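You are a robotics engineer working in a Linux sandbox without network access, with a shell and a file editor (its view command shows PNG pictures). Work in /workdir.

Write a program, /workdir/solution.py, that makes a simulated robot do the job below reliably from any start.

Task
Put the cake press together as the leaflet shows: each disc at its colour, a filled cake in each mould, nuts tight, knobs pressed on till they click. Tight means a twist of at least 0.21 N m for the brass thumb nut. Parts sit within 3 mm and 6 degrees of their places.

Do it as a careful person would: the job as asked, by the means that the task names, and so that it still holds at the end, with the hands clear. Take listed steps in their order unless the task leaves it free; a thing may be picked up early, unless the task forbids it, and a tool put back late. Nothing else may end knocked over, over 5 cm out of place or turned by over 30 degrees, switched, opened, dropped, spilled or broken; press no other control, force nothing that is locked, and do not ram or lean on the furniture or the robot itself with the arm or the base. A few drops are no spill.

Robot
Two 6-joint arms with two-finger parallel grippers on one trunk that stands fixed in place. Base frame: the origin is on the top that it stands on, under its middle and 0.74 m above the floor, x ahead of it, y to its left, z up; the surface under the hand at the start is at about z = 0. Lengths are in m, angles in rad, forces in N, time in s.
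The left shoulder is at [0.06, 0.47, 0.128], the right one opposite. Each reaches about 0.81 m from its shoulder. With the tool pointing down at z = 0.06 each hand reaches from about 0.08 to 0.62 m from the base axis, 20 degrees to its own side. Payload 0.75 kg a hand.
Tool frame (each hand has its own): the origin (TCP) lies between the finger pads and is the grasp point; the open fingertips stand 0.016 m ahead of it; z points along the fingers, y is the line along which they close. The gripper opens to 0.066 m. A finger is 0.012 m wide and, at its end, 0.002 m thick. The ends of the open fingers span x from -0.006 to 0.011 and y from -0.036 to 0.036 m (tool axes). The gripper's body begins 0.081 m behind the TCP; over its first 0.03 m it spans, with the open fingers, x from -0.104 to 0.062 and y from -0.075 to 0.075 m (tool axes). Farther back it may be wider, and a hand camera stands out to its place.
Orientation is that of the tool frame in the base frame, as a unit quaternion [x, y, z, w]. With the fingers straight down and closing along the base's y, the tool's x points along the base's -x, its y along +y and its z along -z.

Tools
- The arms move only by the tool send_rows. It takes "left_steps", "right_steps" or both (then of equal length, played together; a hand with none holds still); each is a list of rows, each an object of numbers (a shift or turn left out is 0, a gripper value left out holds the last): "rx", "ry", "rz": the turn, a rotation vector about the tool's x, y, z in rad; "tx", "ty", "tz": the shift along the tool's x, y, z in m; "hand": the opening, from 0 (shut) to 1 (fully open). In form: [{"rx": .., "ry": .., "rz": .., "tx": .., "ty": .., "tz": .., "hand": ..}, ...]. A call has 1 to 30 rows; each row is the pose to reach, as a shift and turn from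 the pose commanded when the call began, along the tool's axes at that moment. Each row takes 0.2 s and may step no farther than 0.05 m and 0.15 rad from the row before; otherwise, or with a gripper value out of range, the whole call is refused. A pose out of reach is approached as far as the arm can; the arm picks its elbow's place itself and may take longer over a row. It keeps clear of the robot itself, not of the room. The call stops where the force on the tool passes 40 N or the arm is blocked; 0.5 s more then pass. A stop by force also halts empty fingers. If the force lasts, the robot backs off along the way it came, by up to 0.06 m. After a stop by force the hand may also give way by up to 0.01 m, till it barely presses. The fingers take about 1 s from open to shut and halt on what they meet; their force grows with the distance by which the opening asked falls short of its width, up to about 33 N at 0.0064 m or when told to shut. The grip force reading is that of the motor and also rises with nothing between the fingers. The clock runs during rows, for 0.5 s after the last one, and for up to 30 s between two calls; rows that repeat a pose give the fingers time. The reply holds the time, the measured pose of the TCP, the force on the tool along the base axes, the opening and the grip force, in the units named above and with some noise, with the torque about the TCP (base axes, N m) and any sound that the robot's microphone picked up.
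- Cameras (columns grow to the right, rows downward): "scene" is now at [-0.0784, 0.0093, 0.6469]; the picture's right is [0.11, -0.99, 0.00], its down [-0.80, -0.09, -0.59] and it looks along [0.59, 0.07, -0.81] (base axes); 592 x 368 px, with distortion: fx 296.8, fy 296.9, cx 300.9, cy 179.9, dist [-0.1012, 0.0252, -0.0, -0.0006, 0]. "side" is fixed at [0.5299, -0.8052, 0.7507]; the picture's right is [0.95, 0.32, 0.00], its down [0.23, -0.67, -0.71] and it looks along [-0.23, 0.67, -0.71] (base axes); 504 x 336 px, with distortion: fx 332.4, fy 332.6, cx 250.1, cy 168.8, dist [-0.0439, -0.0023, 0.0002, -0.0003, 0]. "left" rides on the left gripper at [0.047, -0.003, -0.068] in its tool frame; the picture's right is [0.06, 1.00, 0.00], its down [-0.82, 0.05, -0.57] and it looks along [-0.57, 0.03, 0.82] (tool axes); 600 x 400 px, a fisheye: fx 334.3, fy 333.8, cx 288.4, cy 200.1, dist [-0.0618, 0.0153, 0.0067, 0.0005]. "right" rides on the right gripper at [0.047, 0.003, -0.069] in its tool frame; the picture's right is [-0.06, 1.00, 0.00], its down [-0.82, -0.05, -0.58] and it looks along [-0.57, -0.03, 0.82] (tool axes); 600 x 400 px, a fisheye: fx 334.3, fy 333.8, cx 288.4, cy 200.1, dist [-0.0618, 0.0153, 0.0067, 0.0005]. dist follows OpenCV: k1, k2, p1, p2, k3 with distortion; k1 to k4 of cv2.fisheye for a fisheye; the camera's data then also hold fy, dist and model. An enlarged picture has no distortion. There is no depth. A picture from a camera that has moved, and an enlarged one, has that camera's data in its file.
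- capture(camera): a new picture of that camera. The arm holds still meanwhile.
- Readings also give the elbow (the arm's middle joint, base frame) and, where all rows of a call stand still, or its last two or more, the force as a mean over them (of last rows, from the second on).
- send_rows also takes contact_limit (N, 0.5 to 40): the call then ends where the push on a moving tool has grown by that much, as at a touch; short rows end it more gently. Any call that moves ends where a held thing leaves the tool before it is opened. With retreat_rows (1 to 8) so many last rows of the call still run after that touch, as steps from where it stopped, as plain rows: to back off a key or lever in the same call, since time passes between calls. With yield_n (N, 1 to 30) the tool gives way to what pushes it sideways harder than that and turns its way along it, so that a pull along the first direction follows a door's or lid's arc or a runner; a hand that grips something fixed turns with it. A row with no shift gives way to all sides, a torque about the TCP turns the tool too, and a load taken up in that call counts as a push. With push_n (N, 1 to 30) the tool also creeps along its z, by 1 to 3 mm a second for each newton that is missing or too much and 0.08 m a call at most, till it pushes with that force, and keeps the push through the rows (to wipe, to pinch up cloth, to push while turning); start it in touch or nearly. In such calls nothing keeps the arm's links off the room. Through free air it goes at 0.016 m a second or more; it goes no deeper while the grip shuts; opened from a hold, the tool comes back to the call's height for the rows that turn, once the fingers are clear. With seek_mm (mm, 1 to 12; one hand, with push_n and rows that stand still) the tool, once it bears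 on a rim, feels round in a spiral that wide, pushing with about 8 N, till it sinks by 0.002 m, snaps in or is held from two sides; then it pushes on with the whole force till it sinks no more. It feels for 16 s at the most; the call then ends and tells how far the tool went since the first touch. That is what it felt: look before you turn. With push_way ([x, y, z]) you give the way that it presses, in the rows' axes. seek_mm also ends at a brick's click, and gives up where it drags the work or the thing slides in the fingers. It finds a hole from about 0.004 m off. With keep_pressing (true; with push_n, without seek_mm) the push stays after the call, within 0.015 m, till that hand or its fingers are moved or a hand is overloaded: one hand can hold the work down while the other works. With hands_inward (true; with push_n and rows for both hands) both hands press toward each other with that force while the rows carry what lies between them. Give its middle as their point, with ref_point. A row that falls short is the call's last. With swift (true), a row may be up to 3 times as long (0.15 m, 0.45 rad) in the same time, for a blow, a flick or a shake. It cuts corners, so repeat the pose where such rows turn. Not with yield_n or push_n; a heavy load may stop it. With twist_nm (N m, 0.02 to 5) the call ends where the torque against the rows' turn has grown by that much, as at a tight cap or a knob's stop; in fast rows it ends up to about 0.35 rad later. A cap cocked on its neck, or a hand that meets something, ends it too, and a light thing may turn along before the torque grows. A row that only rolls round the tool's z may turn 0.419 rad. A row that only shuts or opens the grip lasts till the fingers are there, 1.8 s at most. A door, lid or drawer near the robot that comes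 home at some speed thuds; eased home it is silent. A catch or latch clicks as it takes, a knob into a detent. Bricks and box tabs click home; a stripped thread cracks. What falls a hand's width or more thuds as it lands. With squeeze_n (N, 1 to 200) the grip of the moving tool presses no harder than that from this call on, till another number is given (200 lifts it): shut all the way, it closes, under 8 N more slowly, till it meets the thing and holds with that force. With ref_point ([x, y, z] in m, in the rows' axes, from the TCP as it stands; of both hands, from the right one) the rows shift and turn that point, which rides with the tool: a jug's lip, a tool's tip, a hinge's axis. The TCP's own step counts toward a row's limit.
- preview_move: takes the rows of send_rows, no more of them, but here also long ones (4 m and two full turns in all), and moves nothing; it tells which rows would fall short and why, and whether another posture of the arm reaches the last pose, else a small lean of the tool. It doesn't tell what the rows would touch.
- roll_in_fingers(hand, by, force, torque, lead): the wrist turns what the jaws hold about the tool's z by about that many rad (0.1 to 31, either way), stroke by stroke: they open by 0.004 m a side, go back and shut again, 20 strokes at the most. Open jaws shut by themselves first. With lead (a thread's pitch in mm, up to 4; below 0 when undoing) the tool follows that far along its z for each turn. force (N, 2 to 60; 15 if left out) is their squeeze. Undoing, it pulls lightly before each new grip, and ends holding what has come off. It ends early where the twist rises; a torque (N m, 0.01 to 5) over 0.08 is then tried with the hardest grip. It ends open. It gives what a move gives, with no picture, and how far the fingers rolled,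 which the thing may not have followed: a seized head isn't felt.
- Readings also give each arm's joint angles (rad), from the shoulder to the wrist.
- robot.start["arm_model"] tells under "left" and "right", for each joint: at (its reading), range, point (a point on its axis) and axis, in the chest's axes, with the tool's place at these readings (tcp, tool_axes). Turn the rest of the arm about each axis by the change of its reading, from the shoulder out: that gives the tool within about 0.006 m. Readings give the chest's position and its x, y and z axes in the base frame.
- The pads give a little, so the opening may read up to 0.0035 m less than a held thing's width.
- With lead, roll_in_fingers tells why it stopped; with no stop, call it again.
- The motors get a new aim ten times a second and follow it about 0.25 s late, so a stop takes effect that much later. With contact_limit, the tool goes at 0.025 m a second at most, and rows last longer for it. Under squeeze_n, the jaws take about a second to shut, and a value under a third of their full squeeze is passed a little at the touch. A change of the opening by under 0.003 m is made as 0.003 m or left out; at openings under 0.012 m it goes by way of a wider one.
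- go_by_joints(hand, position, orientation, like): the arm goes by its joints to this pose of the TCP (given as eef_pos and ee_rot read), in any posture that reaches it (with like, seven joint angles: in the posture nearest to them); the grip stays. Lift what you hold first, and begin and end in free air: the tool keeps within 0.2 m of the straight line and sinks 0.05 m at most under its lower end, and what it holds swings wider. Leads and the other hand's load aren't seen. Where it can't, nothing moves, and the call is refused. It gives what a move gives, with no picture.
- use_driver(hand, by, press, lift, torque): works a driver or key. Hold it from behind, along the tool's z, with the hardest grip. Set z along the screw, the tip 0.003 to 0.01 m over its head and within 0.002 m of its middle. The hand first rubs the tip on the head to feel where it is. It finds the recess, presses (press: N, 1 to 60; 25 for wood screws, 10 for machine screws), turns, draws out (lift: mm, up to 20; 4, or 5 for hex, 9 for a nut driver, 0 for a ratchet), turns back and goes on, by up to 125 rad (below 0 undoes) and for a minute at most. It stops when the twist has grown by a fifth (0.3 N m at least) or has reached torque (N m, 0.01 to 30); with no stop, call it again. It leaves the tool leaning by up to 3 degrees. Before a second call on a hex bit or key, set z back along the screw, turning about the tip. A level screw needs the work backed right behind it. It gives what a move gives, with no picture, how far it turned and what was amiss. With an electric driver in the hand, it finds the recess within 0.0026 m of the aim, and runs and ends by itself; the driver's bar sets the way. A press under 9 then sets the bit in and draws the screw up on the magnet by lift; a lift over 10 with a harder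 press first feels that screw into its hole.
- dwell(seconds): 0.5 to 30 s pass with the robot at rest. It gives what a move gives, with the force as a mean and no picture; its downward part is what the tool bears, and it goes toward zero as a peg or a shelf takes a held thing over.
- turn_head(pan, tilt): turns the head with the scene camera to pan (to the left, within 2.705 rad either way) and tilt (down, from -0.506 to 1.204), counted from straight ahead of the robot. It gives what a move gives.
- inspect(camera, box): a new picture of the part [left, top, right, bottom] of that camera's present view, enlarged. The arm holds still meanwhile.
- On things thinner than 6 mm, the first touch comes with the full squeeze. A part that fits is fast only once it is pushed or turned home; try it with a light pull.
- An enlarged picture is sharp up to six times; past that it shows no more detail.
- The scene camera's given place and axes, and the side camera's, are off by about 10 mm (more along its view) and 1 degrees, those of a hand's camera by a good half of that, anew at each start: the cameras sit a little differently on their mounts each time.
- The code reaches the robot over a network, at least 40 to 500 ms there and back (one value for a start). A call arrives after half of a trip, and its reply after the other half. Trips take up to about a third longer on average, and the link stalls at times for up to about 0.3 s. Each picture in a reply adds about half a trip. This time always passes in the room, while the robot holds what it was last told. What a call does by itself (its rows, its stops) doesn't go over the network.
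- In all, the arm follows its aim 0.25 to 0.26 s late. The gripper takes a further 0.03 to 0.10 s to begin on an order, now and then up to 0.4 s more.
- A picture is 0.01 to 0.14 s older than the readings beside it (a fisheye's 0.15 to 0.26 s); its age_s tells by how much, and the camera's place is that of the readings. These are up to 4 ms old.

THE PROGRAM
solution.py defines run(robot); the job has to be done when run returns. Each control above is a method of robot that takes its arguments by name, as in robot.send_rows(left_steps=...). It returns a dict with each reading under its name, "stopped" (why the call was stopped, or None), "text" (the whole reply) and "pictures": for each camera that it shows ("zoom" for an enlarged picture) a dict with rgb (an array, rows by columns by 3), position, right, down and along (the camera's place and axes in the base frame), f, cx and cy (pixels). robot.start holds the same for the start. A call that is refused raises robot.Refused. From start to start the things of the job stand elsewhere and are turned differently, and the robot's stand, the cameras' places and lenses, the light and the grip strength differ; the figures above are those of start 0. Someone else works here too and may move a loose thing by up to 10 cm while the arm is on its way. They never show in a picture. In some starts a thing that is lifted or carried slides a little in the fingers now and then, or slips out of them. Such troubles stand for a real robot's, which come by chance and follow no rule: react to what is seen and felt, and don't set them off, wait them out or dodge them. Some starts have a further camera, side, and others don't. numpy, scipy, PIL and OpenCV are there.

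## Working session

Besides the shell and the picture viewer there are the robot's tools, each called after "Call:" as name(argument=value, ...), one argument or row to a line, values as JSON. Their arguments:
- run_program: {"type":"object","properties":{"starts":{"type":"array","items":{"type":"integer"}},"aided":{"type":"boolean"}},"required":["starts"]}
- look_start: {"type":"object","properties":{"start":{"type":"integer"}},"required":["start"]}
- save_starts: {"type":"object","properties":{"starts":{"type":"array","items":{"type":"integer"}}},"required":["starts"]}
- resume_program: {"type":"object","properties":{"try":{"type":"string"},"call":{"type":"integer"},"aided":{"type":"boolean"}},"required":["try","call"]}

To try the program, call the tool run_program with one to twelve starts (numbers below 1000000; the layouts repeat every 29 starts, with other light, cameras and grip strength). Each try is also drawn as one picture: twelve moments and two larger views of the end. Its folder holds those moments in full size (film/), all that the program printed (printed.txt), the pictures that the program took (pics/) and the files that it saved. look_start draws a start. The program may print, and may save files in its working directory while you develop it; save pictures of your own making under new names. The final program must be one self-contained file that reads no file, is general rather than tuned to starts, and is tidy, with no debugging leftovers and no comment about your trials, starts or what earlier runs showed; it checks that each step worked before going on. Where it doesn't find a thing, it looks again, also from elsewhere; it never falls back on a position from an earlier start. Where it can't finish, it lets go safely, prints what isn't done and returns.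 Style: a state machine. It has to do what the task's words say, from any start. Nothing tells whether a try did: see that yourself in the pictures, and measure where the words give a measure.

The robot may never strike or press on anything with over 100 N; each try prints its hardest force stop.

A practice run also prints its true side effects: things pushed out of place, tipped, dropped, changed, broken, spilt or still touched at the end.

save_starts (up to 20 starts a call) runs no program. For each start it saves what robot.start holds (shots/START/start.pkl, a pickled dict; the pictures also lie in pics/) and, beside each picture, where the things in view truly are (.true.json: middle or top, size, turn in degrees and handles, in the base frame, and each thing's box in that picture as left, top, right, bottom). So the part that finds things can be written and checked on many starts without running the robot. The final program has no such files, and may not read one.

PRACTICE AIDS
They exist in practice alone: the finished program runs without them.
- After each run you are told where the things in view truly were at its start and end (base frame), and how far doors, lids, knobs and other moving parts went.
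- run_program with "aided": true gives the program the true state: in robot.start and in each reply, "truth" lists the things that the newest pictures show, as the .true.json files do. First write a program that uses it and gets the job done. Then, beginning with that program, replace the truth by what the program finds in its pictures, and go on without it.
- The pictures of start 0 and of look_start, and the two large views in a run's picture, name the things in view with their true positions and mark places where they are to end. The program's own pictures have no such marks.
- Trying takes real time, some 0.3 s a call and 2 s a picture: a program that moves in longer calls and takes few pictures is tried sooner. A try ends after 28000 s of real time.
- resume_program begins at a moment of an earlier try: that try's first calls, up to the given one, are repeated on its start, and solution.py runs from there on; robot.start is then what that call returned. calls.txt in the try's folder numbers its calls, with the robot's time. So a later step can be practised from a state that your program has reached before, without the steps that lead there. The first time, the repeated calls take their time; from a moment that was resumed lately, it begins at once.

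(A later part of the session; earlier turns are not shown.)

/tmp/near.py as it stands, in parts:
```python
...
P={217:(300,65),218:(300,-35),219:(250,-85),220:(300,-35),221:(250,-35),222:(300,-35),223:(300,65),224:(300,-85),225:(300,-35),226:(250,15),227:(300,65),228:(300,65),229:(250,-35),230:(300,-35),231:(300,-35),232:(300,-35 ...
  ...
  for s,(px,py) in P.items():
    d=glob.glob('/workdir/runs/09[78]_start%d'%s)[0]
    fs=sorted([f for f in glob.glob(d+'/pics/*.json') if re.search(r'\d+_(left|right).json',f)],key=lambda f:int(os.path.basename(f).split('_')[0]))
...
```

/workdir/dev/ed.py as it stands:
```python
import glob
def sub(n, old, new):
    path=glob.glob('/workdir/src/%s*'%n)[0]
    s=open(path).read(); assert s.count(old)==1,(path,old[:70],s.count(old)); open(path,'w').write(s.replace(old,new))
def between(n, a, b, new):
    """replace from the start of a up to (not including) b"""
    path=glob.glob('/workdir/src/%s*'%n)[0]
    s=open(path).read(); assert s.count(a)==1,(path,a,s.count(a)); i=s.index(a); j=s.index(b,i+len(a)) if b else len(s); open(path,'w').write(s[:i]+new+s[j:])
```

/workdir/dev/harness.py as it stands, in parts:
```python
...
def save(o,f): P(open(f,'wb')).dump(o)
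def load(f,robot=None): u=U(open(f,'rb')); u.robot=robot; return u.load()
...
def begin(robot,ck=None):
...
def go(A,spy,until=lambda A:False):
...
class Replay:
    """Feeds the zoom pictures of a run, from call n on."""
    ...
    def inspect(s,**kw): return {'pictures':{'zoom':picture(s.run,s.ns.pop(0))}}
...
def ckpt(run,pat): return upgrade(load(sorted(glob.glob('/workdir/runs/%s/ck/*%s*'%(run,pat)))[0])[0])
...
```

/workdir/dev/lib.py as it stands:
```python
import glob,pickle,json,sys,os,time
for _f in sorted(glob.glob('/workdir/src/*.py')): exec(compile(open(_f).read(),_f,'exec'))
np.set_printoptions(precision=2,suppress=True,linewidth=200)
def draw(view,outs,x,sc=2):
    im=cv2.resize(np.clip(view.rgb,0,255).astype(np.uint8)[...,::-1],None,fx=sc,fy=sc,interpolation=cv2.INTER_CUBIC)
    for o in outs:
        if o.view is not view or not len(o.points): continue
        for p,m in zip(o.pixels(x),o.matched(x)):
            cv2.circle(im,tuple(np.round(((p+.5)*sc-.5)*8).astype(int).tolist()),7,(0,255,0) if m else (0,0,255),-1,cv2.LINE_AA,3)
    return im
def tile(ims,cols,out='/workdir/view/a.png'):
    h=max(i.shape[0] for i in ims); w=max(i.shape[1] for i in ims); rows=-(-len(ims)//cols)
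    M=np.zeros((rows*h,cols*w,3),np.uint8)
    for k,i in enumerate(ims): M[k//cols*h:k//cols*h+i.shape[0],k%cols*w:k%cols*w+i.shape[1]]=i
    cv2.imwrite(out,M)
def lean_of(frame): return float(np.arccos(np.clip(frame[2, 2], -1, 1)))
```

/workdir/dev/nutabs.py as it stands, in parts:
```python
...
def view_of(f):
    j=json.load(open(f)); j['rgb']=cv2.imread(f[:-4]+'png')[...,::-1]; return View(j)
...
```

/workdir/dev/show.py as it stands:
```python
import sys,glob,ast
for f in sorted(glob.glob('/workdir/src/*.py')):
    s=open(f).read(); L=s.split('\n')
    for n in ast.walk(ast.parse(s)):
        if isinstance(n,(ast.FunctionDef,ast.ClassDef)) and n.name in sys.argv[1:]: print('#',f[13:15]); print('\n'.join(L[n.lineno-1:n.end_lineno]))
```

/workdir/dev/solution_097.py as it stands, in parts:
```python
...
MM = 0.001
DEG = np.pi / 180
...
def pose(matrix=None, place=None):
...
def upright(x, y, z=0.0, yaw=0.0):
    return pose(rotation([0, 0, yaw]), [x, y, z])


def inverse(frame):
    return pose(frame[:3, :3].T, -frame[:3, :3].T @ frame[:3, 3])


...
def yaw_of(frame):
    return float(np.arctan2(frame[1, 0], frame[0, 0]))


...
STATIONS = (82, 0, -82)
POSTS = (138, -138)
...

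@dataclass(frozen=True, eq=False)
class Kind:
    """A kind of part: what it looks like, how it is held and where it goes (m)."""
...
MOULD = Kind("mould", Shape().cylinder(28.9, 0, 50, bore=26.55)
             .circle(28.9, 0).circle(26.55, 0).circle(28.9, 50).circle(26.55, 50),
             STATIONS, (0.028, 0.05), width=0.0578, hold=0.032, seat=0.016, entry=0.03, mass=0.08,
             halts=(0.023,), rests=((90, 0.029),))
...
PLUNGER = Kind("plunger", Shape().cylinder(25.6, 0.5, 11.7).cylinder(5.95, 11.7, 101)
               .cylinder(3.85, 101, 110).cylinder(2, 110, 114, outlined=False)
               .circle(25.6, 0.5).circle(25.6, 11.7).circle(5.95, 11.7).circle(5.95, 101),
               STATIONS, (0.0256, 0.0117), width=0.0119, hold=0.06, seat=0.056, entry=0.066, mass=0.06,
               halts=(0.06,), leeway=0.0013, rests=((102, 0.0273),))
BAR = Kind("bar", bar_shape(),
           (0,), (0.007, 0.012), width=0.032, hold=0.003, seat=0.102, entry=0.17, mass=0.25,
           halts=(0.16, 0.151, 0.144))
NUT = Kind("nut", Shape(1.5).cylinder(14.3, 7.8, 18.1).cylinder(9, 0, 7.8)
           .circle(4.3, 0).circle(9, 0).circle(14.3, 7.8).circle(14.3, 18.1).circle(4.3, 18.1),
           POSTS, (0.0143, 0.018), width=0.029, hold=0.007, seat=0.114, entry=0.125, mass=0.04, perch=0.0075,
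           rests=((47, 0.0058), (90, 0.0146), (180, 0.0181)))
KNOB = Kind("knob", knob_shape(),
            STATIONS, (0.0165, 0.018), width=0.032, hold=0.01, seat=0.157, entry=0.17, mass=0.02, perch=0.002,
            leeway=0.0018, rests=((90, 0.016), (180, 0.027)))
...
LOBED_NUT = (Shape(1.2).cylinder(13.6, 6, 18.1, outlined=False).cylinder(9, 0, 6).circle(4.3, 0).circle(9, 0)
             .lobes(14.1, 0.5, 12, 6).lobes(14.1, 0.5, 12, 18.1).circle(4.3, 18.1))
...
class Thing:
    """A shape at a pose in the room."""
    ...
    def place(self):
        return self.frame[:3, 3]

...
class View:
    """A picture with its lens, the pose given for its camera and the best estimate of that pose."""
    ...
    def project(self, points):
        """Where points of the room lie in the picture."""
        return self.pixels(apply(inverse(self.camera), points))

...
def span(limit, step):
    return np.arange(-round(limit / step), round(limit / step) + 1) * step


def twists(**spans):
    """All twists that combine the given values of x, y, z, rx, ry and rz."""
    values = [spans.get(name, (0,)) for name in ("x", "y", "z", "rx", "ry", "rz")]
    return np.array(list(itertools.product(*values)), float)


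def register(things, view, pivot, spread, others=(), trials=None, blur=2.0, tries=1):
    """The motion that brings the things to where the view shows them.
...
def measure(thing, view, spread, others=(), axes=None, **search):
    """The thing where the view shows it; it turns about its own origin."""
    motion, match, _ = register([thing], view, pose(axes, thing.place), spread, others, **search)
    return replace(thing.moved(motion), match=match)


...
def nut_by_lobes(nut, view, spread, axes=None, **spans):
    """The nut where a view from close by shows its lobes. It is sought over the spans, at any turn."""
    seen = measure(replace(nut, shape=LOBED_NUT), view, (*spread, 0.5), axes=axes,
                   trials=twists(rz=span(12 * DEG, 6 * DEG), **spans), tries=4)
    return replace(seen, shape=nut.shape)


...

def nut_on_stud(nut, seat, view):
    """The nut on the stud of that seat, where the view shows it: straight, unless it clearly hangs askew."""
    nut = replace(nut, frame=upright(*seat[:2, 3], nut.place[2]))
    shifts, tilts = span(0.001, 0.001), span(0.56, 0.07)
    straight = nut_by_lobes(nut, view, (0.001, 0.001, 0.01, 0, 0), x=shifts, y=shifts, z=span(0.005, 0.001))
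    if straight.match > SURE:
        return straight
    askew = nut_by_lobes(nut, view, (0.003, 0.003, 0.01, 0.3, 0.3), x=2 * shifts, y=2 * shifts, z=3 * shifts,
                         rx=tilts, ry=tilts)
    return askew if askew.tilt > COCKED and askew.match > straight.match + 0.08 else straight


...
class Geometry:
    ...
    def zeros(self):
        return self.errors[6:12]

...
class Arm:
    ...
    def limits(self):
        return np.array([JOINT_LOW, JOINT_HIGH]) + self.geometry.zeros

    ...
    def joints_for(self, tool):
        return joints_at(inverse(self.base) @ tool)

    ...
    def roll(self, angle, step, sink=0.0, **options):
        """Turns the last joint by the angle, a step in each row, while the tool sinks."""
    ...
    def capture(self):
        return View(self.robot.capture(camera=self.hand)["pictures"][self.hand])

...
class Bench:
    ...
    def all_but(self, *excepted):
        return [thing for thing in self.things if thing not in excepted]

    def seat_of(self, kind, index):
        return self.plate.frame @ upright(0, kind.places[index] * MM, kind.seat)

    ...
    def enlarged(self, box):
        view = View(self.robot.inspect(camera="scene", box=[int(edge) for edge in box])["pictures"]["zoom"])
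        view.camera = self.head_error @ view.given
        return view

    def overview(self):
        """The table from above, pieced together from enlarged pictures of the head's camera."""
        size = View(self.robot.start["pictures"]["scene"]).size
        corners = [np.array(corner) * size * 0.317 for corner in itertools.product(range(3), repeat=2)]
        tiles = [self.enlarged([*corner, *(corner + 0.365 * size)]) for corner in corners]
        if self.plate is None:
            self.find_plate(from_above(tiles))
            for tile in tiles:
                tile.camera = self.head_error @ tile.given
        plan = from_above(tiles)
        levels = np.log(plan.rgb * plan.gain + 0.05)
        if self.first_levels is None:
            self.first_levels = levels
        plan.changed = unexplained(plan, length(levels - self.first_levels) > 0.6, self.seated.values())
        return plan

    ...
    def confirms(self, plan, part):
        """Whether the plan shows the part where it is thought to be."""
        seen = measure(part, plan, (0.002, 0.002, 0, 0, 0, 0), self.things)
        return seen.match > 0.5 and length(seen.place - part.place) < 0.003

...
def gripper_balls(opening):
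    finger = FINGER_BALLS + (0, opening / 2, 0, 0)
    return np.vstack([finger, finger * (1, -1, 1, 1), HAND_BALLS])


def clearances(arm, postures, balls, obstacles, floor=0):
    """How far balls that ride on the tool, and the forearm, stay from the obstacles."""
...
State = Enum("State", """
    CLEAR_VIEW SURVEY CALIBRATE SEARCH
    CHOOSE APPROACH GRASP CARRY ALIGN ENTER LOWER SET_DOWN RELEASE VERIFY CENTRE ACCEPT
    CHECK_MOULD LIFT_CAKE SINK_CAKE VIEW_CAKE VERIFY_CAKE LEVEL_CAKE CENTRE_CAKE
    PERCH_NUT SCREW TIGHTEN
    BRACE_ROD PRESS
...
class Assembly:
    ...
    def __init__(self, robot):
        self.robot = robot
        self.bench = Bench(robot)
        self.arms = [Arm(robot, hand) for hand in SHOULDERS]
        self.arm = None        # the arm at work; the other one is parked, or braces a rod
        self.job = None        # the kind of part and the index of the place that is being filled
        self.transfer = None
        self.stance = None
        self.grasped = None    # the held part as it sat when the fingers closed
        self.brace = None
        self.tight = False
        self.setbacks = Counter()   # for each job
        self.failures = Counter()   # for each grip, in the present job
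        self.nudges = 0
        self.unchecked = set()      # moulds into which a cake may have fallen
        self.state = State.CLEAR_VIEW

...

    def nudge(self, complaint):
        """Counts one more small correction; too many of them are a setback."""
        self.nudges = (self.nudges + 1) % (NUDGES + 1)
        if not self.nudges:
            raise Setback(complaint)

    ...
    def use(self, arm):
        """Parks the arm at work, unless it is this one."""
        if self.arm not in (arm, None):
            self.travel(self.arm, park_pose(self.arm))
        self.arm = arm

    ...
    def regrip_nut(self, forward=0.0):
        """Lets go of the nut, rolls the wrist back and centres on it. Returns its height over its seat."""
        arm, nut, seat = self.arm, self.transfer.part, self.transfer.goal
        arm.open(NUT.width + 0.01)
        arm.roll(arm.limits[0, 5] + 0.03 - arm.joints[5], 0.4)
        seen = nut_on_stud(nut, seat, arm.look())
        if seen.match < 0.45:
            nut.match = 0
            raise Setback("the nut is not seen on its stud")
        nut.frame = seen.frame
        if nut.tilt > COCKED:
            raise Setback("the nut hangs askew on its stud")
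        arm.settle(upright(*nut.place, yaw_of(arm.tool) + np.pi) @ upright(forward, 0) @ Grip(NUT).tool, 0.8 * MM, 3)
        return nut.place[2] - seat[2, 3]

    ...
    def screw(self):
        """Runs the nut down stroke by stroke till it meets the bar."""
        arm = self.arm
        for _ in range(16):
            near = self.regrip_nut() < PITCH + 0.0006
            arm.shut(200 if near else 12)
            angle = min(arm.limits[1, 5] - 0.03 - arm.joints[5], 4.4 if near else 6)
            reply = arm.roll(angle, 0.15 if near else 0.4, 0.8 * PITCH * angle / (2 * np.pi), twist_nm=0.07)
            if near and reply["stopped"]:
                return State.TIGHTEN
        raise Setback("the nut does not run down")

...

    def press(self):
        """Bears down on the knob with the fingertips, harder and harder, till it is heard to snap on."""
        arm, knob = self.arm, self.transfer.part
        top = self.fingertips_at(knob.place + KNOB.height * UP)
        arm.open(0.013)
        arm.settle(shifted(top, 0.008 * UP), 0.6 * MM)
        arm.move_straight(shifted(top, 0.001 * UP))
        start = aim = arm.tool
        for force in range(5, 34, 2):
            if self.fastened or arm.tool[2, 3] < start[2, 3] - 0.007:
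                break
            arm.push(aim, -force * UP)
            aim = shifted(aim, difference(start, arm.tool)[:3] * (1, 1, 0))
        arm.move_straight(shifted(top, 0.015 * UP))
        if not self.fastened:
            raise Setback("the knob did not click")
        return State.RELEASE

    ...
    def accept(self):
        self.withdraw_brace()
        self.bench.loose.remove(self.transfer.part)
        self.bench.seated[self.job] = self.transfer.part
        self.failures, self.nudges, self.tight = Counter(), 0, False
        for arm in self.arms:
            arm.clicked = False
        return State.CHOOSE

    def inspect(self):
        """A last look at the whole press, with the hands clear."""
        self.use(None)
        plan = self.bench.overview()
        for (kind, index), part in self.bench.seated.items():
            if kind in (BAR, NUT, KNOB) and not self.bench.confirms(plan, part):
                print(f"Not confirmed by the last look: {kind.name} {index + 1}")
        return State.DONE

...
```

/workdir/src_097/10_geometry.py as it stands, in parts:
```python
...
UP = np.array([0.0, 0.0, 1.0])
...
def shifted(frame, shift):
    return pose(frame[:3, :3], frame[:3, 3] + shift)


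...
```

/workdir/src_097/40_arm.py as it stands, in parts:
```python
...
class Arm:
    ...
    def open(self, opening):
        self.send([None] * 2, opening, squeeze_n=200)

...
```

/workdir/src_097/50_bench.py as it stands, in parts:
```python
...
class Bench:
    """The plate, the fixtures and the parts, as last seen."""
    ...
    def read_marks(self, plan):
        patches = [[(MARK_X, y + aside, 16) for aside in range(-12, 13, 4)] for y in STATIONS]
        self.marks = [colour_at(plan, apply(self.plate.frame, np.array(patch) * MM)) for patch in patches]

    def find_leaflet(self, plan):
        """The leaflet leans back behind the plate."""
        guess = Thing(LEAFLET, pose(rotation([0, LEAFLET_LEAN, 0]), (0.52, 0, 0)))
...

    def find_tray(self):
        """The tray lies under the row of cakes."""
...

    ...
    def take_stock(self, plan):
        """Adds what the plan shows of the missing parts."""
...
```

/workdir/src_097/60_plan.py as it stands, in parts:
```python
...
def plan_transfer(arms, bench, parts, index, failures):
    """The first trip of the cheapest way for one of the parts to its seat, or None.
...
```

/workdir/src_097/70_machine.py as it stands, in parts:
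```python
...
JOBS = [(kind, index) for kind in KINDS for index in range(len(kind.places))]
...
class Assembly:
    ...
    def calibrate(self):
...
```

```bash
cd /workdir/dev; python show.py nut_by_lobes Thing twists span Outline visible_edges sharpened; cat harness.py; python - <<'E'
import json,glob,os,numpy as np
for d in ['../runs/098_start238','../runs/097_start224']:
    fs=sorted(glob.glob(d+'/pics/*zoom.json'),key=lambda f:int(os.path.basename(f).split('_')[0]))
    for f in fs[4::9]:
        j=json.load(open(f)); print(os.path.basename(f),j['position'],j['along'],j['right'],j['f'],j['cx'],j['cy'])
E
```

```text
# 25
class Thing:
    """A shape at a pose in the room."""

    shape: Shape
    frame: np.ndarray
    kind: Kind = None
    colour: np.ndarray = None
    match: float = 0.0   # the share of its outline that a picture bore out

    @property
    def place(self):
        return self.frame[:3, 3]

    @property
    def centre(self):
        return apply(self.frame, self.kind.middle)

    @property
    def axis(self):
        return self.frame[:3, 2]

    @property
    def tilt(self):
        return np.arccos(np.clip(self.frame[2, 2], -1, 1))

    @property
    def fallen(self):
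        return self.frame[2, 2] < 0.8

    @property
    def on_side(self):
        return abs(self.frame[2, 2]) < 0.8

    def moved(self, motion):
        return replace(self, frame=motion @ self.frame)

    def distance(self, points):
        return self.shape.distance(apply(inverse(self.frame), points))
# 30
class Outline:
    """The edges of a shape in one view; placing maps the unknowns to its pose before the camera."""

    def __init__(self, view, points, tangents, placing):
        self.view, self.points, self.tangents, self.placing = view, points, tangents, placing

    def thinned(self, count):
        step = max(1, len(self.points) // count)
        return Outline(self.view, self.points[::step], self.tangents[::step], self.placing)

    def pixels(self, unknowns):
        return self.view.pixels(apply(self.placing(unknowns), self.points))

    def drawn(self, unknowns):
        """The outline's pixels and its normals there."""
        frame = self.placing(unknowns)
        pixels = self.view.pixels(apply(frame, self.points))
        ahead = self.view.pixels(apply(frame, self.points + 1e-5 * self.tangents))
        return pixels, unit(ahead - pixels)[:, ::-1] * (1, -1)

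    def likeness(self, trials, blur):
        """How well the outline runs along edges of the picture, for each trial of the unknowns."""
        scores = []
        ends = np.stack([self.points, self.points + 1e-5 * self.tangents])[:, None]
        for batch in np.array_split(trials, len(trials) // 500 + 1):
            frames = np.array([self.placing(trial) for trial in batch])
            pixels, ahead = self.view.pixels(ends @ frames[:, :3, :3].transpose(0, 2, 1)
                                             + frames[:, None, :3, 3])
            scores.append(self.view.agreement(pixels, (ahead - pixels)[..., ::-1] * (1, -1), blur).sum(1))
        return np.concatenate(scores)

    def promising(self, trials, blur, count):
        """The trials that look most like the picture, each well apart from the better ones."""
        chosen = []
        for trial in trials[np.argsort(-self.likeness(trials, blur))[:40 * count]]:
            if len(chosen) < count and all(length(self.pixels(trial) - self.pixels(other)).mean() > 2 * blur
                                           for other in chosen):
                chosen.append(trial)
        return chosen

    def matched(self, unknowns, within=1.2):
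        """Which of the outline's points have an edge of the picture at them."""
        offset, weight = self.view.edges_near(*self.drawn(unknowns), 2 * within)
        return (np.abs(offset) < within) & (weight > 0.2)
# 35
def visible_edges(thing, view, others):
    """The thing's edges, in the room's frame, that the view shows past the other things."""
    eye = view.camera[:3, 3]
    points, tangents = thing.shape.outline(apply(inverse(thing.frame), eye))
    points, tangents = apply(thing.frame, points), tangents @ thing.frame[:3, :3].T
    seen = view.shows(view.project(points))
    for other in others:
        if other is not thing and seen.any():
            back = inverse(other.frame)
            seen[seen] = ~other.shape.hides(apply(back, eye), apply(back, points[seen]), 1.5 * MM)
    return np.hstack([points, tangents])[seen]
# 35
def span(limit, step):
    return np.arange(-round(limit / step), round(limit / step) + 1) * step
# 35
def twists(**spans):
    """All twists that combine the given values of x, y, z, rx, ry and rz."""
    values = [spans.get(name, (0,)) for name in ("x", "y", "z", "rx", "ry", "rz")]
    return np.array(list(itertools.product(*values)), float)
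# 35
def nut_by_lobes(nut, view, spread, axes=None, **spans):
    """The nut where a view from close by shows its lobes. It is sought over the spans, at any turn."""
    seen = measure(replace(nut, shape=LOBED_NUT), view, (*spread, 0.5), axes=axes,
                   trials=twists(rz=span(12 * DEG, 6 * DEG), **spans), tries=4)
    return replace(seen, shape=nut.shape)
# 35
def sharpened(part, view):
    """The measured part with what only a view from close by tells: a nut's lobes, or which face is up."""
    if part.kind is NUT and view.close_to(part.centre):
        return best_of([part, nut_by_lobes(part, view, (0.0005, 0.0005, 0.0005, 0, 0), part.frame[:3, :3])])
    if part.kind in (DISC, CAKE) and not part.on_side and part.fallen == face_up(part, view):
        return replace(part, frame=part.frame @ pose(rotation([np.pi, 0, 0]), part.kind.height * UP))
    return part
"""Development wrapper: log.txt, overlays (ov/), checkpoints (ck/NCALL_STATE.pkl)."""
import sys; sys.path.insert(0,'/workdir/dev')
import lib,io,traceback
from lib import *
CONST={k:v for k,v in vars(lib).items() if isinstance(v,(Kind,Shape))}
CONST.update({k.name+'.shape':k.shape for k in KINDS})
LEVELS={}
class P(pickle.Pickler):
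    def persistent_id(s,o):
        if isinstance(o,Spy): return 'robot'
        if isinstance(o,lib.State): return 'State.'+o.name
        if isinstance(o,np.ndarray) and o.ndim==3 and o.shape[0]>800 and o.min()<0:
            f=LEVELS.get(id(o))
            if not f: f=LEVELS[id(o)]='/workdir/view/levels_%d.npy'%time.time_ns(); np.save(f,o.astype(np.float16))
            return f
        for k,v in CONST.items():
            if v is o: return k
class U(pickle.Unpickler):
    robot=None
    def persistent_load(s,k):
        if k.endswith('.npy'):
            if k not in LEVELS: LEVELS[k]=np.load(k).astype(np.float32); LEVELS[id(LEVELS[k])]=k
            return LEVELS[k]
        return s.robot if k=='robot' else lib.State[k[6:]] if k.startswith('State.') else CONST[k]
def save(o,f): P(open(f,'wb')).dump(o)
def load(f,robot=None): u=U(open(f,'rb')); u.robot=robot; return u.load()
LOGF=None
def log(*a):
    print(*a,file=LOGF or sys.stdout,flush=True)
def f1(v): return '['+' '.join('%.1f'%x for x in np.ravel(v))+']'
KNOWN=('stops so far','clock','left_','right_','chest','head pan','left joints','right joints')
class Spy:
    def __init__(s,robot,n=0): s.r=robot; s.n=n; s.start=robot.start; s.Refused=robot.Refused; s.clock=0; s.truth=None; s.replies=[]
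    def __getattr__(s,name):
        def call(**kw):
            r=getattr(s.r,name)(**kw); s.n+=name!='preview_move'; s.clock=r.get('clock',s.clock); s.last=r
            if r.get('truth') and r.get('pictures'): s.truth=r['truth']
            s.replies.append((s.n,name,kw,{k:v for k,v in r.items() if k!='pictures'}))
            if name not in('capture','inspect'):
                x=[l for l in r['text'].split('\n') if l.strip() and not l.startswith(KNOWN)]
                if x: log('    #%d %s:'%(s.n,name),' / '.join(x)[:600])
            return r
        return call
_reg=lib.register; NOV=[0]
def register(things,view,pivot,spread,others=(),trials=None,blur=2.0,tries=1):
    r=_reg(things,view,pivot,spread,others,trials,blur,tries)
    if view.size[0]<1000 and LOGF and not QUIET[0] and sys._getframe(1).f_code.co_name!='best_rest':
        NOV[0]+=1; t=things[0]; name=t.kind.name if t.kind else 'plate' if len(things)==1 else 'all'
        log('    ov%d %s %s m=%.2f'%(NOV[0],sys._getframe(2 if sys._getframe(1).f_code.co_name=='measure' else 1).f_code.co_name,name,r[1]),f1(difference(inverse(pivot)@r[0]@pivot,np.eye(4))*1000))
        cv2.imwrite('ov/%d.jpg'%NOV[0],overlay(things,view,r[0],others))
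        v=object.__new__(View); v.__dict__.update(view.__dict__,_directions={},rgb=view.rgb.astype(np.float16))
        save((things,v,pivot,spread,others,trials,blur,tries),'ov/%d.pkl'%NOV[0])
    return r
QUIET=[False]
def loadov(f):
    a=list(load(f)); a[1].rgb=a[1].rgb.astype(np.float32); return a
def overlay(things,view,motion,others,sc=1):
    mv=[t.moved(motion) for t in things]; oth=[o for o in others if o not in things]
    e=np.vstack([visible_edges(t,view,mv+oth) for t in mv])
    return draw(view,[Outline(view,e[:,:3],e[:,3:],lambda x:inverse(view.camera))],0,sc)
lib.register=register
def begin(robot,ck=None):
    global LOGF
    LOGF=open('log.txt','w')
    for d in('ov','ck'):
        t='/tmp/dev_runs/%s_%d/%s'%(os.path.basename(os.getcwd()),time.time(),d); os.makedirs(t,exist_ok=True); os.symlink(t,d)
    if ck:
        spy=Spy(robot,int(os.path.basename(ck).split('_')[0])); A,spy.start=load(ck,spy)
        upgrade(A)
        for k,v in dict(failures=Counter(),nudges=0,tight=False,unchecked=set()).items(): A.__dict__.setdefault(k,v)
    else: spy=Spy(robot); A=Assembly(spy)
    return A,spy
def go(A,spy,until=lambda A:False):
    try:
        while A.state is not State.DONE and not until(A):
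            st=A.state; slim={'pictures':{'scene':spy.start['pictures']['scene']}}
            save((A,slim),'ck/%04d_%s.pkl'%(spy.n,st.name)); t=time.process_time(); n=spy.n
            so=sys.stdout; sys.stdout=buf=io.StringIO()
            try: A.step()
            finally: sys.stdout=so
            if buf.getvalue(): print(buf.getvalue(),end=''); log('!!',buf.getvalue().strip())
            x=''
            if st is State.CHOOSE and A.state is State.APPROACH:
                T=A.transfer; x='%s %d %s %s from %s lean %.0f cost %.1f'%(A.job[0].name,A.job[1],T.pick.arm.hand,'final' if T.final else 'to '+f1(T.goal[:2,3]*1000),f1(T.part.place*1000),180-lean_of(T.pick.tool)/DEG,T.cost)
            elif A.arm and A.arm.held: x='w=%.1f part-goal %s'%(A.arm.opening*1000,f1(((A.arm.tool@A.arm.held.frame)[:3,3]-A.transfer.goal[:3,3])*1000))
            elif st in(State.VERIFY,State.VERIFY_CAKE): x='part-goal %s tilt %.1f'%(f1((A.transfer.part.place-A.transfer.goal[:3,3])*1000),lean_of(A.transfer.part.frame)/DEG)+' '+truth_near(spy,A.job[0].name,A.transfer.goal[:3,3]+A.job[0].height/2*UP)
            log('%s%s #%d t=%.0f cpu=%.1f'%('' if st is State.CHOOSE else '  ',st.name,n,spy.clock,time.process_time()-t),x)
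        save((A,{'pictures':{'scene':spy.start['pictures']['scene']}}),'ck/%04d_END.pkl'%spy.n)
    except Exception: log(traceback.format_exc()); print(traceback.format_exc()[-600:])
    pickle.dump(spy.replies,open('replies.pkl','wb'))
def rundir(n): return sorted(glob.glob('/workdir/runs/%s*'%n.rstrip('/')))[0]
def picture(run,n):
    f=[f for f in glob.glob(rundir(run)+'/pics/%03d_*.json'%n) if 'true' not in f][0]
    d=json.load(open(f)); d['rgb']=cv2.imread(f[:-4]+'png')[...,::-1]; return d
def replies(run): return {n:(name,kw,r) for n,name,kw,r in pickle.load(open(rundir(run)+'/replies.pkl','rb'))}
class Replay:
    """Feeds the zoom pictures of a run, from call n on."""
    def __init__(s,run,n=0):
        s.run=run; s.ns=sorted(int(os.path.basename(f).split('_')[0]) for f in glob.glob(rundir(run)+'/pics/*zoom*.png')); s.ns=[k for k in s.ns if k>n]
        s.start={'pictures':{'scene':dict(json.load(open('/workdir/start0/pics/000_scene.json')),rgb=np.zeros((368,592,3)))}}
    def inspect(s,**kw): return {'pictures':{'zoom':picture(s.run,s.ns.pop(0))}}
def showplan(plan,things,out='/workdir/view/a.png',sc=1):
    im=overlay(things,plan,np.eye(4),[]); cv2.imwrite(out,cv2.resize(im,None,fx=sc,fy=sc,interpolation=cv2.INTER_AREA))
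def truth_near(spy,name,near):
    T=spy.truth['things'] if isinstance(spy.truth,dict) else spy.truth or []
    c=sorted([t for t in T if name in t['name']],key=lambda t:length(np.array(t['centre'])-near))
    return 'TRUE %s tilt %s'%(f1((np.array(c[0]['centre'])-near)*1000),c[0]['tilt']) if c else ''
def upgrade(A):
    if A.transfer: A.transfer.__dict__.setdefault('grip',Grip(A.transfer.part.kind,getattr(A.transfer,'lean',0.0)))
    for a in A.arms: a.__dict__.setdefault('clicked',False)
    A.bench.__dict__.setdefault('first_levels',None); A.bench.__dict__.setdefault('ghosts',[])
    if not any(t.shape is MAST for t in A.bench.furniture): A.bench.furniture.append(Thing(MAST,MAST_POSE))
    return A
def ckpt(run,pat): return upgrade(load(sorted(glob.glob('/workdir/runs/%s/ck/*%s*'%(run,pat)))[0])[0])
def at_job(run,job):
    for f in sorted(glob.glob('/workdir/runs/%s/ck/*CHOOSE*'%run)):
        A=load(f)[0]
        if len(A.bench.seated)==JOBS.index(job): return upgrade(A)
def pic_of_call(run,call):
    R=replies(run); ns=sorted({int(os.path.basename(f).split('_')[0]) for f in glob.glob(rundir(run)+'/pics/*.png')}-{0})
    calls=[n for n in sorted(R) if R[n][0] in('capture','inspect')]; assert len(ns)==len(calls),(len(ns),len(calls))
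    return picture(run,ns[calls.index(call)])
009_zoom.json [-0.0894, -0.0001, 0.6352] [0.461, -0.0007, -0.8874] [-0.0014, -1.0, 0.0] 832.6 312.3 177.8
629_zoom.json [-0.0894, -0.0001, 0.6352] [0.461, -0.0007, -0.8874] [-0.0014, -1.0, 0.0] 832.6 312.3 177.8
648_zoom.json [-0.0894, -0.0001, 0.6352] [0.461, -0.0007, -0.8874] [-0.0014, -1.0, 0.0] 832.6 312.3 177.8
668_zoom.json [-0.0894, -0.0001, 0.6352] [0.461, -0.0007, -0.8874] [-0.0014, -1.0, 0.0] 832.6 312.3 177.8
1221_zoom.json [-0.0894, -0.0001, 0.6352] [0.461, -0.0007, -0.8874] [-0.0014, -1.0, 0.0] 832.6 312.3 177.8
009_zoom.json [-0.0849, -0.0001, 0.6267] [0.4602, -0.0005, -0.8878] [-0.0011, -1.0, 0.0] 780.5 312.4 178.0
1175_zoom.json [-0.0849, -0.0001, 0.6267] [0.4602, -0.0005, -0.8878] [-0.0011, -1.0, 0.0] 780.5 312.4 178.0
1229_zoom.json [-0.0849, -0.0001, 0.6267] [0.4602, -0.0005, -0.8878] [-0.0011, -1.0, 0.0] 780.5 312.4 178.0
```

```bash
cd /workdir; ls -d src_097 dev/src_097 2>/dev/null; cd dev; python - <<'E'
from ed import *
sub('35','''def nut_on_stud(''','''def has_stayed(nut, view, others):
    """Whether a fixed camera still shows a nut as it was measured, and neither turned nor risen."""
    nut = replace(nut, shape=LOBED_NUT)
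    unmoved = measure(nut, view, np.zeros(6), others)
    unscrewed = measure(nut, view, (0, 0, 0.01, 0, 0, 0.5), others, tries=4,
                        trials=twists(z=0.004 + span(0.004, 0.0005), rz=span(12 * DEG, 6 * DEG)))
    return unmoved.match > max(unscrewed.match - 0.12, nut.match / 2)


def nut_on_stud(''')
sub('50','''    def overview(self):''','''    def close_up(self, place):
        """The sharpest picture that the head's camera gives of a place."""
        whole = View(self.robot.capture(camera="scene")["pictures"]["scene"])
        whole.camera = self.head_error @ whole.given
        half = whole.size / 12
        middle = np.clip(whole.project(place), half, whole.size - half)
        return self.enlarged([*(middle - half), *(middle + half)])

    def overview(self):''')
sub('60','''@dataclass
class Transfer:''','''def free_swing(stance, obstacles):
    """The angles between which the wrist can roll at a stance."""
    arm = stance.arm
    joints = arm.joints_for(stance.tool)
    low, high = arm.limits[:, 5] + (0.03, -0.03)
    angles = np.arange(low, high, 0.02)
    postures = np.c_[np.tile(joints[:5], (len(angles), 1)), angles]
    blocked = angles[clearances(arm, postures, gripper_balls(stance.opening), obstacles) < 0.008]
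    return max(blocked[blocked < joints[5]], default=low), min(blocked[blocked > joints[5]], default=high)


@dataclass
class Transfer:''')
sub('70','PERCH_NUT SCREW TIGHTEN','PERCH_NUT SCREW TIGHTEN NOTE_NUT')
sub('70','''        self.setbacks = Counter()   # for each job
''','''        self.noted_nuts = {}        # for each job, the tight nut as the head saw it
        self.setbacks = Counter()   # for each job
''')
sub('70','''    def nudge(self, complaint):''','''    @property
    def swing(self):
        """The angles between which the wrist turns a nut: as far apart as the knobs allow."""
        return free_swing(self.stance, [part for part in self.bench.seated.values() if part.kind is KNOB])

    def nudge(self, complaint):''')
sub('70','arm.roll(arm.limits[0, 5] + 0.03 - arm.joints[5], 0.4)','arm.roll(self.swing[0] - arm.joints[5], 0.4)')
sub('70','angle = min(arm.limits[1, 5] - 0.03 - arm.joints[5], 4.4 if near else 6)','angle = min(self.swing[1] - arm.joints[5], 4.4 if near else 6)')
sub('70','''    def press(self):''','''    def note_nut(self):
        """Notes how the tight nut sits, to tell in the end whether it has stayed so."""
        bench, nut, shifts = self.bench, self.bench.seated[self.job], span(0.005, 0.0005)
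        self.use(None)
        seat = bench.seat_of(*self.job)
        seen = nut_by_lobes(replace(nut, frame=seat), bench.close_up(seat[:3, 3]), (0.005, 0.005, 0, 0, 0),
                            x=shifts, y=shifts)
        if seen.match > 0.4:
            self.noted_nuts[self.job] = seen
        return State.CHOOSE

    def press(self):''')
sub('70','''            arm.clicked = False
        return State.CHOOSE
''','''            arm.clicked = False
        return State.NOTE_NUT if self.job[0] is NUT else State.CHOOSE
''')
sub('70','''        """A last look at the whole press, with the hands clear."""
        self.use(None)
        plan = self.bench.overview()
        for (kind, index), part in self.bench.seated.items():
            if kind in (BAR, NUT, KNOB) and not self.bench.confirms(plan, part):
''','''        """A last look at the whole press, with the hands clear. A nut that has come loose is done again."""
        bench = self.bench
        self.use(None)
        for job, nut in self.noted_nuts.items():
            if not has_stayed(nut, bench.close_up(bench.seat_of(*job)[:3, 3]), bench.all_but(bench.seated[job])):
                print(f"Nut {job[1] + 1} has not stayed as it was tightened")
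                self.setbacks[job] += 1
                del self.noted_nuts[job]
                bench.loose.append(bench.seated.pop(job))
                return State.CHOOSE
        plan = bench.overview()
        for (kind, index), part in bench.seated.items():
            if kind in (BAR, NUT, KNOB) and not bench.confirms(plan, part):
''')
E
python build.py /tmp/new.py
cat > stay.py <<'E'
"""has_stayed on overview tiles: the last survey against the end"""
import sys; sys.path.insert(0,'/tmp')
from nutabs import *
from near import P
for s in map(int,sys.argv[1:]):
    px,py=np.array(P[s])*MM; d=glob.glob('/workdir/runs/09[78]_start%d'%s)[0]; num=lambda f:int(os.path.basename(f).split('_')[0])
    zs=sorted(glob.glob(d+'/pics/*zoom.json'),key=num); print(s,num(zs[-18]),num(zs[-9]))
    rods=[Thing(k.shape,upright(px,py+y*MM,k.seat),k) for y in STATIONS for k in (MOULD,PLUNGER,KNOB)]
    for y in POSTS:
        seat=np.array([px,py+y*MM,NUT.seat]); vs=[view_of(f) for f in zs[-9:]]
        k=max(range(9),key=lambda k:min(vs[k].project(seat).min(),(vs[k].size-vs[k].project(seat)).min()))
        a,b=view_of(zs[-18+k]),vs[k]; nut=Thing(NUT.shape,upright(*seat),NUT); bar=Thing(BAR.shape,upright(px,py,BAR.seat),BAR)
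        m,mb,_=register([bar],b,pose(None,nut.place),(0.02,0.02,0.001,0.02,0.02,0.03),rods+[nut],twists(x=span(0.024,0.001),y=span(0.024,0.001)),2,3)
        a.camera=b.camera=inverse(m)@b.camera; sh=span(0.005,0.0005); t=time.time()
        n=nut_by_lobes(nut,a,(0.005,0.005,0,0,0),x=sh,y=sh); L=replace(n,shape=LOBED_NUT)
        u=measure(L,b,np.zeros(6),rods+[bar]); w=measure(L,b,(0,0,0.01,0,0,0.5),rods+[bar],tries=4,trials=twists(z=0.004+span(0.004,0.0005),rz=span(12*DEG,6*DEG)))
        print('   noted %.2f unmoved %.2f unscrewed %.2f dz %.2f dyaw %.1f'%(n.match,u.match,w.match,(w.place-n.place)[2]*1000,(yaw_of(w.frame)-yaw_of(n.frame))/DEG),has_stayed(n,b,rods+[bar]),'%.1fs'%(time.time()-t),flush=True)
E
timeout 200 python stay.py 224 226 234 230 236 237 232
```

```text
src_097
2657 lines
224 1171 1225
   noted 0.52 unmoved 0.51 unscrewed 0.52 dz 3.83 dyaw 7.6 True 0.2s
   noted 0.55 unmoved 0.55 unscrewed 0.56 dz -0.35 dyaw 26.4 True 0.3s
226 865 1150
   noted 0.80 unmoved 0.79 unscrewed 0.77 dz -0.17 dyaw -0.2 True 0.3s
   noted 0.81 unmoved 0.75 unscrewed 0.79 dz -0.91 dyaw -3.2 True 0.3s
234 990 1154
   noted 0.88 unmoved 0.88 unscrewed 0.90 dz 0.01 dyaw -0.9 True 0.3s
   noted 0.81 unmoved 0.80 unscrewed 0.80 dz -0.01 dyaw 0.2 True 0.2s
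230 637 1268
   noted 0.26 unmoved 0.28 unscrewed 0.80 dz 8.89 dyaw 17.0 False 0.3s
   noted 0.22 unmoved 0.16 unscrewed 0.20 dz 5.30 dyaw 0.5 True 0.3s
236 746 1300
   noted 0.26 unmoved 0.23 unscrewed 0.23 dz -0.79 dyaw 3.0 True 0.3s
   noted 0.32 unmoved 0.30 unscrewed 0.63 dz 6.82 dyaw 29.9 False 0.3s
237 874 1420
   noted 0.21 unmoved 0.29 unscrewed 0.83 dz 9.54 dyaw -8.8 False 0.3s
   noted 0.18 unmoved 0.35 unscrewed 0.77 dz 9.42 dyaw 22.2 False 0.3s
232 751 1263
   noted 0.27 unmoved 0.36 unscrewed 0.75 dz 8.74 dyaw -0.7 False 0.3s
   noted 0.29 unmoved 0.28 unscrewed 0.62 dz 8.43 dyaw 8.4 False 0.3s
```

```bash
cd /workdir/dev; cat > mk238.py <<'E'
from harness import *
b=Bench(Replay('098_start238'))
plan=b.overview(); b.read_marks(plan); b.find_leaflet(plan); b.take_stock(plan); b.find_tray()
print(b.plate.place,yaw_of(b.plate.frame)/DEG,[(t.place*1000).round() for t in b.furniture])
b.robot=None; b.loose=[]; save(b,'/workdir/dev/bench238.pkl')
E
python mk238.py
cat > end_probe.py <<'E'
import sys; sys.path.insert(0,'/workdir/dev')
import harness
from harness import *
def run(robot):
    pics={}
    for c in('left','right','scene'):
        r=robot.capture(camera=c); pics[c]=r['pictures'][c]
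    def nuts(tag,r):
        print(tag,[(t['name'],t['centre'],t['yaw'],t['tilt']) for t in r.get('truth') or [] if 'nut' in t['name'] or 'knob' in t['name']])
    nuts('begin',r)
    class R:
        start=dict(r,pictures=pics); Refused=robot.Refused
        def __getattr__(s,n): return getattr(robot,n)
    A,spy=begin(R())
    b=A.bench=load('/workdir/dev/bench238.pkl'); b.robot=spy
    parts={(k,i):Thing(k.shape,b.seat_of(k,i),k,match=0.8) for k,i in JOBS}
    G='/workdir/dev/geo238.pkl'
    if os.path.exists(G):
        for a,g in zip(A.arms,load(G)): a.geometry=g
    else:
        b.loose=[p for (k,i),p in parts.items() if k in(MOULD,BAR,KNOB)]; b.seated={j:p for j,p in parts.items() if p not in b.loose}
        A.calibrate(); A.use(None); save([a.geometry for a in A.arms],G)
    b.loose=[]; b.seated=dict(parts)
    for i in (0,1):
        A.job=(NUT,i); A.note_nut(); n=A.noted_nuts[A.job]; print('noted',i,n.match,n.place,yaw_of(n.frame)/DEG)
    n=A.noted_nuts[NUT,0]; n.frame=shifted(n.frame,-0.00218*UP)@upright(0,0,0,3*DEG)
    A.job=(KNOB,2); A.state=State.INSPECT
    go(A,spy)
    nuts('end',robot.capture(camera='scene'))
    for i in (0,1): nuts('end',robot.inspect(camera='scene',box=[0,0,10,10]) if 0 else (b.close_up(b.seat_of(NUT,i)[:3,3]),spy.last)[1])
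E
cat > /tmp/dry.py <<'E'
import sys; sys.path.insert(0,'/workdir/dev')
from harness import *
A=ckpt('096_start209','CHOOSE'); b=A.bench
b.loose=[]; b.seated={(k,i):Thing(k.shape,b.seat_of(k,i),k,match=0.8) for k,i in JOBS}
for px in(0.25,0.3):
  for py in(-0.085,-0.035,0.015,0.065):
    b.plate.frame=upright(px,py); b.furniture=b.furniture[:3]
    for i in(0,1):
        b.loose=[]; b.seated={(k,j):Thing(k.shape,b.seat_of(k,j),k,match=0.8) for k,j in JOBS}
        b.loose=[b.seated.pop((NUT,i))]; t=time.time()
        T=plan_transfer(A.arms,b,b.loose,i,Counter()); s=T.pick; j=s.arm.joints_for(s.tool)[5]
        sw=free_swing(s,[p for p in b.seated.values() if p.kind is KNOB])
        print(px,py,i,s.arm.hand,T.final,'yaw %.0f'%(yaw_of(s.tool)/DEG),'j %.2f'%j,np.round(sw,2),np.round(free_swing(s,[]),3),np.round(s.arm.limits[:,5],3),s.opening,'%.1fs'%(time.time()-t))
E
python /tmp/dry.py
```

```text
[ 0.3  -0.03  0.  ] 0.01958632375589393 [array([0., 0., 0.]), array([ -3.,   0., 105.]), array([0., 0., 0.]), array([516.,  58.,  -0.]), array([ 318., -428.,    0.])]
0.25 -0.085 0 left True yaw 110 j 0.09 [-0.07  0.93] [-2.93  2.97] [-2.96  3.  ] 0.041 6.4s
0.25 -0.085 1 right True yaw -130 j 0.04 [0.03 0.05] [-2.99  2.91] [-3.02  2.94] 0.041 6.7s
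0.25 -0.035 0 left True yaw 120 j -0.04 [-0.05 -0.03] [-2.93  2.97] [-2.96  3.  ] 0.041 6.8s
0.25 -0.035 1 right True yaw -120 j -0.05 [-0.05 -0.03] [-2.99  2.91] [-3.02  2.94] 0.041 6.6s
0.25 0.015 0 left True yaw 120 j 0.02 [0.01 0.03] [-2.93  2.97] [-2.96  3.  ] 0.041 6.9s
0.25 0.015 1 right True yaw -120 j 0.02 [0.01 0.03] [-2.99  2.91] [-3.02  2.94] 0.041 6.8s
0.25 0.065 0 left True yaw 130 j -0.07 [-0.09 -0.07] [-2.93  2.97] [-2.96  3.  ] 0.041 6.4s
0.25 0.065 1 right True yaw -120 j 0.08 [0.07 0.09] [-2.99  2.91] [-3.02  2.94] 0.041 6.7s
0.3 -0.085 0 left True yaw 120 j 0.00 [-0.01  0.01] [-2.93  2.97] [-2.96  3.  ] 0.041 5.3s
0.3 -0.085 1 right True yaw -130 j -0.07 [-0.09 -0.07] [-2.99  2.91] [-3.02  2.94] 0.041 5.5s
0.3 -0.035 0 left True yaw 120 j 0.06 [0.05 0.07] [-2.93  2.97] [-2.96  3.  ] 0.041 5.4s
0.3 -0.035 1 right True yaw -130 j 0.02 [0.01 0.03] [-2.99  2.91] [-3.02  2.94] 0.041 5.5s
0.3 0.015 0 left True yaw 130 j -0.04 [-0.05 -0.03] [-2.93  2.97] [-2.96  3.  ] 0.041 5.3s
0.3 0.015 1 right True yaw -120 j -0.08 [-0.09 -0.07] [-2.99  2.91] [-3.02  2.94] 0.041 5.5s
0.3 0.065 0 left True yaw 130 j 0.04 [0.03 0.05] [-2.93  2.97] [-2.96  3.  ] 0.041 5.4s
0.3 0.065 1 right True yaw -120 j -0.02 [-0.03 -0.01] [-2.99  2.91] [-3.02  2.94] 0.041 5.2s
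```

```bash
cd /workdir/dev; python - <<'E'
from ed import *
sub('60','''    blocked = angles[clearances(arm, postures, gripper_balls(stance.opening), obstacles) < 0.008]
    return max(blocked[blocked < joints[5]], default=low), min(blocked[blocked > joints[5]], default=high)
''','''    room = clearances(arm, postures, gripper_balls(stance.opening), obstacles)
    middle, blocked = angles[np.argmax(room - 0.01 * np.abs(angles - joints[5]))], angles[room < 0.007]
    return max(blocked[blocked < middle], default=low), min(blocked[blocked > middle], default=high)
''')
E
sed -i 's/for py in(-0.085,-0.035,0.015,0.065)/for py in((-0.085,) if px<0.27 else (0.065,))/' /tmp/dry.py; python /tmp/dry.py; cp end_probe.py ../solution.py
```

```text
0.25 -0.085 0 left True yaw 110 j 0.09 [-0.11  0.97] [-2.93  2.97] [-2.96  3.  ] 0.041 6.8s
0.25 -0.085 1 right True yaw -130 j 0.04 [-1.19 -0.11] [-2.99  2.91] [-3.02  2.94] 0.041 6.8s
0.3 0.065 0 left True yaw 130 j 0.04 [0.19 1.29] [-2.93  2.97] [-2.96  3.  ] 0.041 5.4s
0.3 0.065 1 right True yaw -120 j -0.02 [-1.09  0.01] [-2.99  2.91] [-3.02  2.94] 0.041 5.3s
```

Call:
resume_program(
  try="098_start238",
  call=1150,
  aided=true,
)

```text
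start 238: the program crashed; ended at 2176 s after 3 calls; force stops 0; side effects: none; picture: runs/101_start238/film.png
truly, at the start (base frame, m): red pattern disc middle [0.384, 0.263, 0.007], turned -73.0 degrees; tall ring mould middle [0.257, 0.416, 0.025], turned -167.0 degrees; filled cake middle [0.245, -0.415, 0.017], turned -100.0 degrees; plunger middle [0.285, -0.272, 0.057], turned -168.0 degrees; yellow pattern disc middle [0.445, 0.042, 0.007], turned 171.0 degrees; tall ring mould middle [0.385, 0.349, 0.025], turned -94.0 degrees; filled cake middle [0.319, -0.429, 0.017], turned -30.0 degrees; plunger middle [0.397, -0.247, 0.057], turned -56.0 degrees; green pattern disc middle [0.259, 0.267, 0.007], turned 93.0 degrees; tall ring mould middle [0.392, 0.451, 0.025], turned 168.0 degrees; filled cake middle [0.393, -0.442, 0.017], turned 40.0 degrees; plunger middle [0.536, -0.334, 0.057], turned -53.0 degrees; guide bar middle [0.139, -0.041, 0.006], turned 101.0 degrees; black knob middle [0.233, 0.198, 0.014], turned 57.0 degrees; black knob middle [0.06, 0.154, 0.014], turned 13.0 degrees; black knob middle [0.141, 0.246, 0.014], turned -7.0 degrees
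truly, at the end (base frame, m): tall ring mould middle [0.3, -0.117, 0.041], turned 124.0 degrees; plunger middle [0.299, 0.046, 0.113], turned -137.0 degrees; tall ring mould middle [0.3, 0.047, 0.041], turned -133.0 degrees; plunger middle [0.3, -0.036, 0.113], turned -29.0 degrees; tall ring mould middle [0.3, -0.036, 0.041], turned -42.0 degrees; plunger middle [0.3, -0.116, 0.113], turned -12.0 degrees; guide bar middle [0.3, -0.035, 0.108], turned -90.0 degrees; black knob middle [0.3, -0.116, 0.171], turned 6.0 degrees; black knob middle [0.3, -0.036, 0.171], turned -28.0 degrees; black knob middle [0.299, 0.046, 0.171], turned 29.0 degrees; brass thumb nut middle [0.3, 0.103, 0.125], turned -134.0 degrees; brass thumb nut middle [0.3, -0.173, 0.123], turned 72.0 degrees; narrow steel tray middle [0.319, -0.429, 0.006], turned -100.0 degrees
begin [('black knob', [0.3, -0.116, 0.171], 6.0, 0), ('black knob', [0.3, -0.036, 0.171], -28.0, 0), ('black knob', [0.299, 0.046, 0.171], 29.0, 0), ('brass thumb nut', [0.3, 0.103, 0.125], -134.0, 0), ('brass thumb nut', [0.3, -0.173, 0.123], 72.0, 0)]
Traceback (most recent call last):
  File "solution.py", line 14, in run
    A,spy=begin(R())
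          ~~~~~^^^^^
  File "/workdir/dev/harness.py", line 71, in begin
    else: spy=Spy(robot); A=Assembly(spy)
                            ~~~~~~~~^^^^^
  File "/workdir/src/70_machine.py", line 40, in __init__
    self.arms = [Arm(robot, hand) for hand in SHOULDERS]
                 ~~~^^^^^^^^^^^^^
  File "/workdir/src/40_arm.py", line 170, in __init__
    self.read(robot.start)
    ~~~~~~~~~^^^^^^^^^^^^^
  File "/workdir/src/40_arm.py", line 175, in read
    matrix = Rotation.from_quat(reply[self.hand + "_ee_rot"]).as_matrix()
                                ~~~~~^^^^^^^^^^^^^^^^^^^^^^^
KeyError: 'left_ee_rot'
```

```bash
cd /workdir/dev; sed -i 's/start=dict(r,pictures=pics)/start=dict(robot.start,pictures=pics)/' end_probe.py; cp end_probe.py ../solution.py; cat ../runs/101_start238/calls.txt | tail -3
```

```text
1151 2175.9 s capture
1152 2176.1 s capture
1153 2176.2 s capture
```

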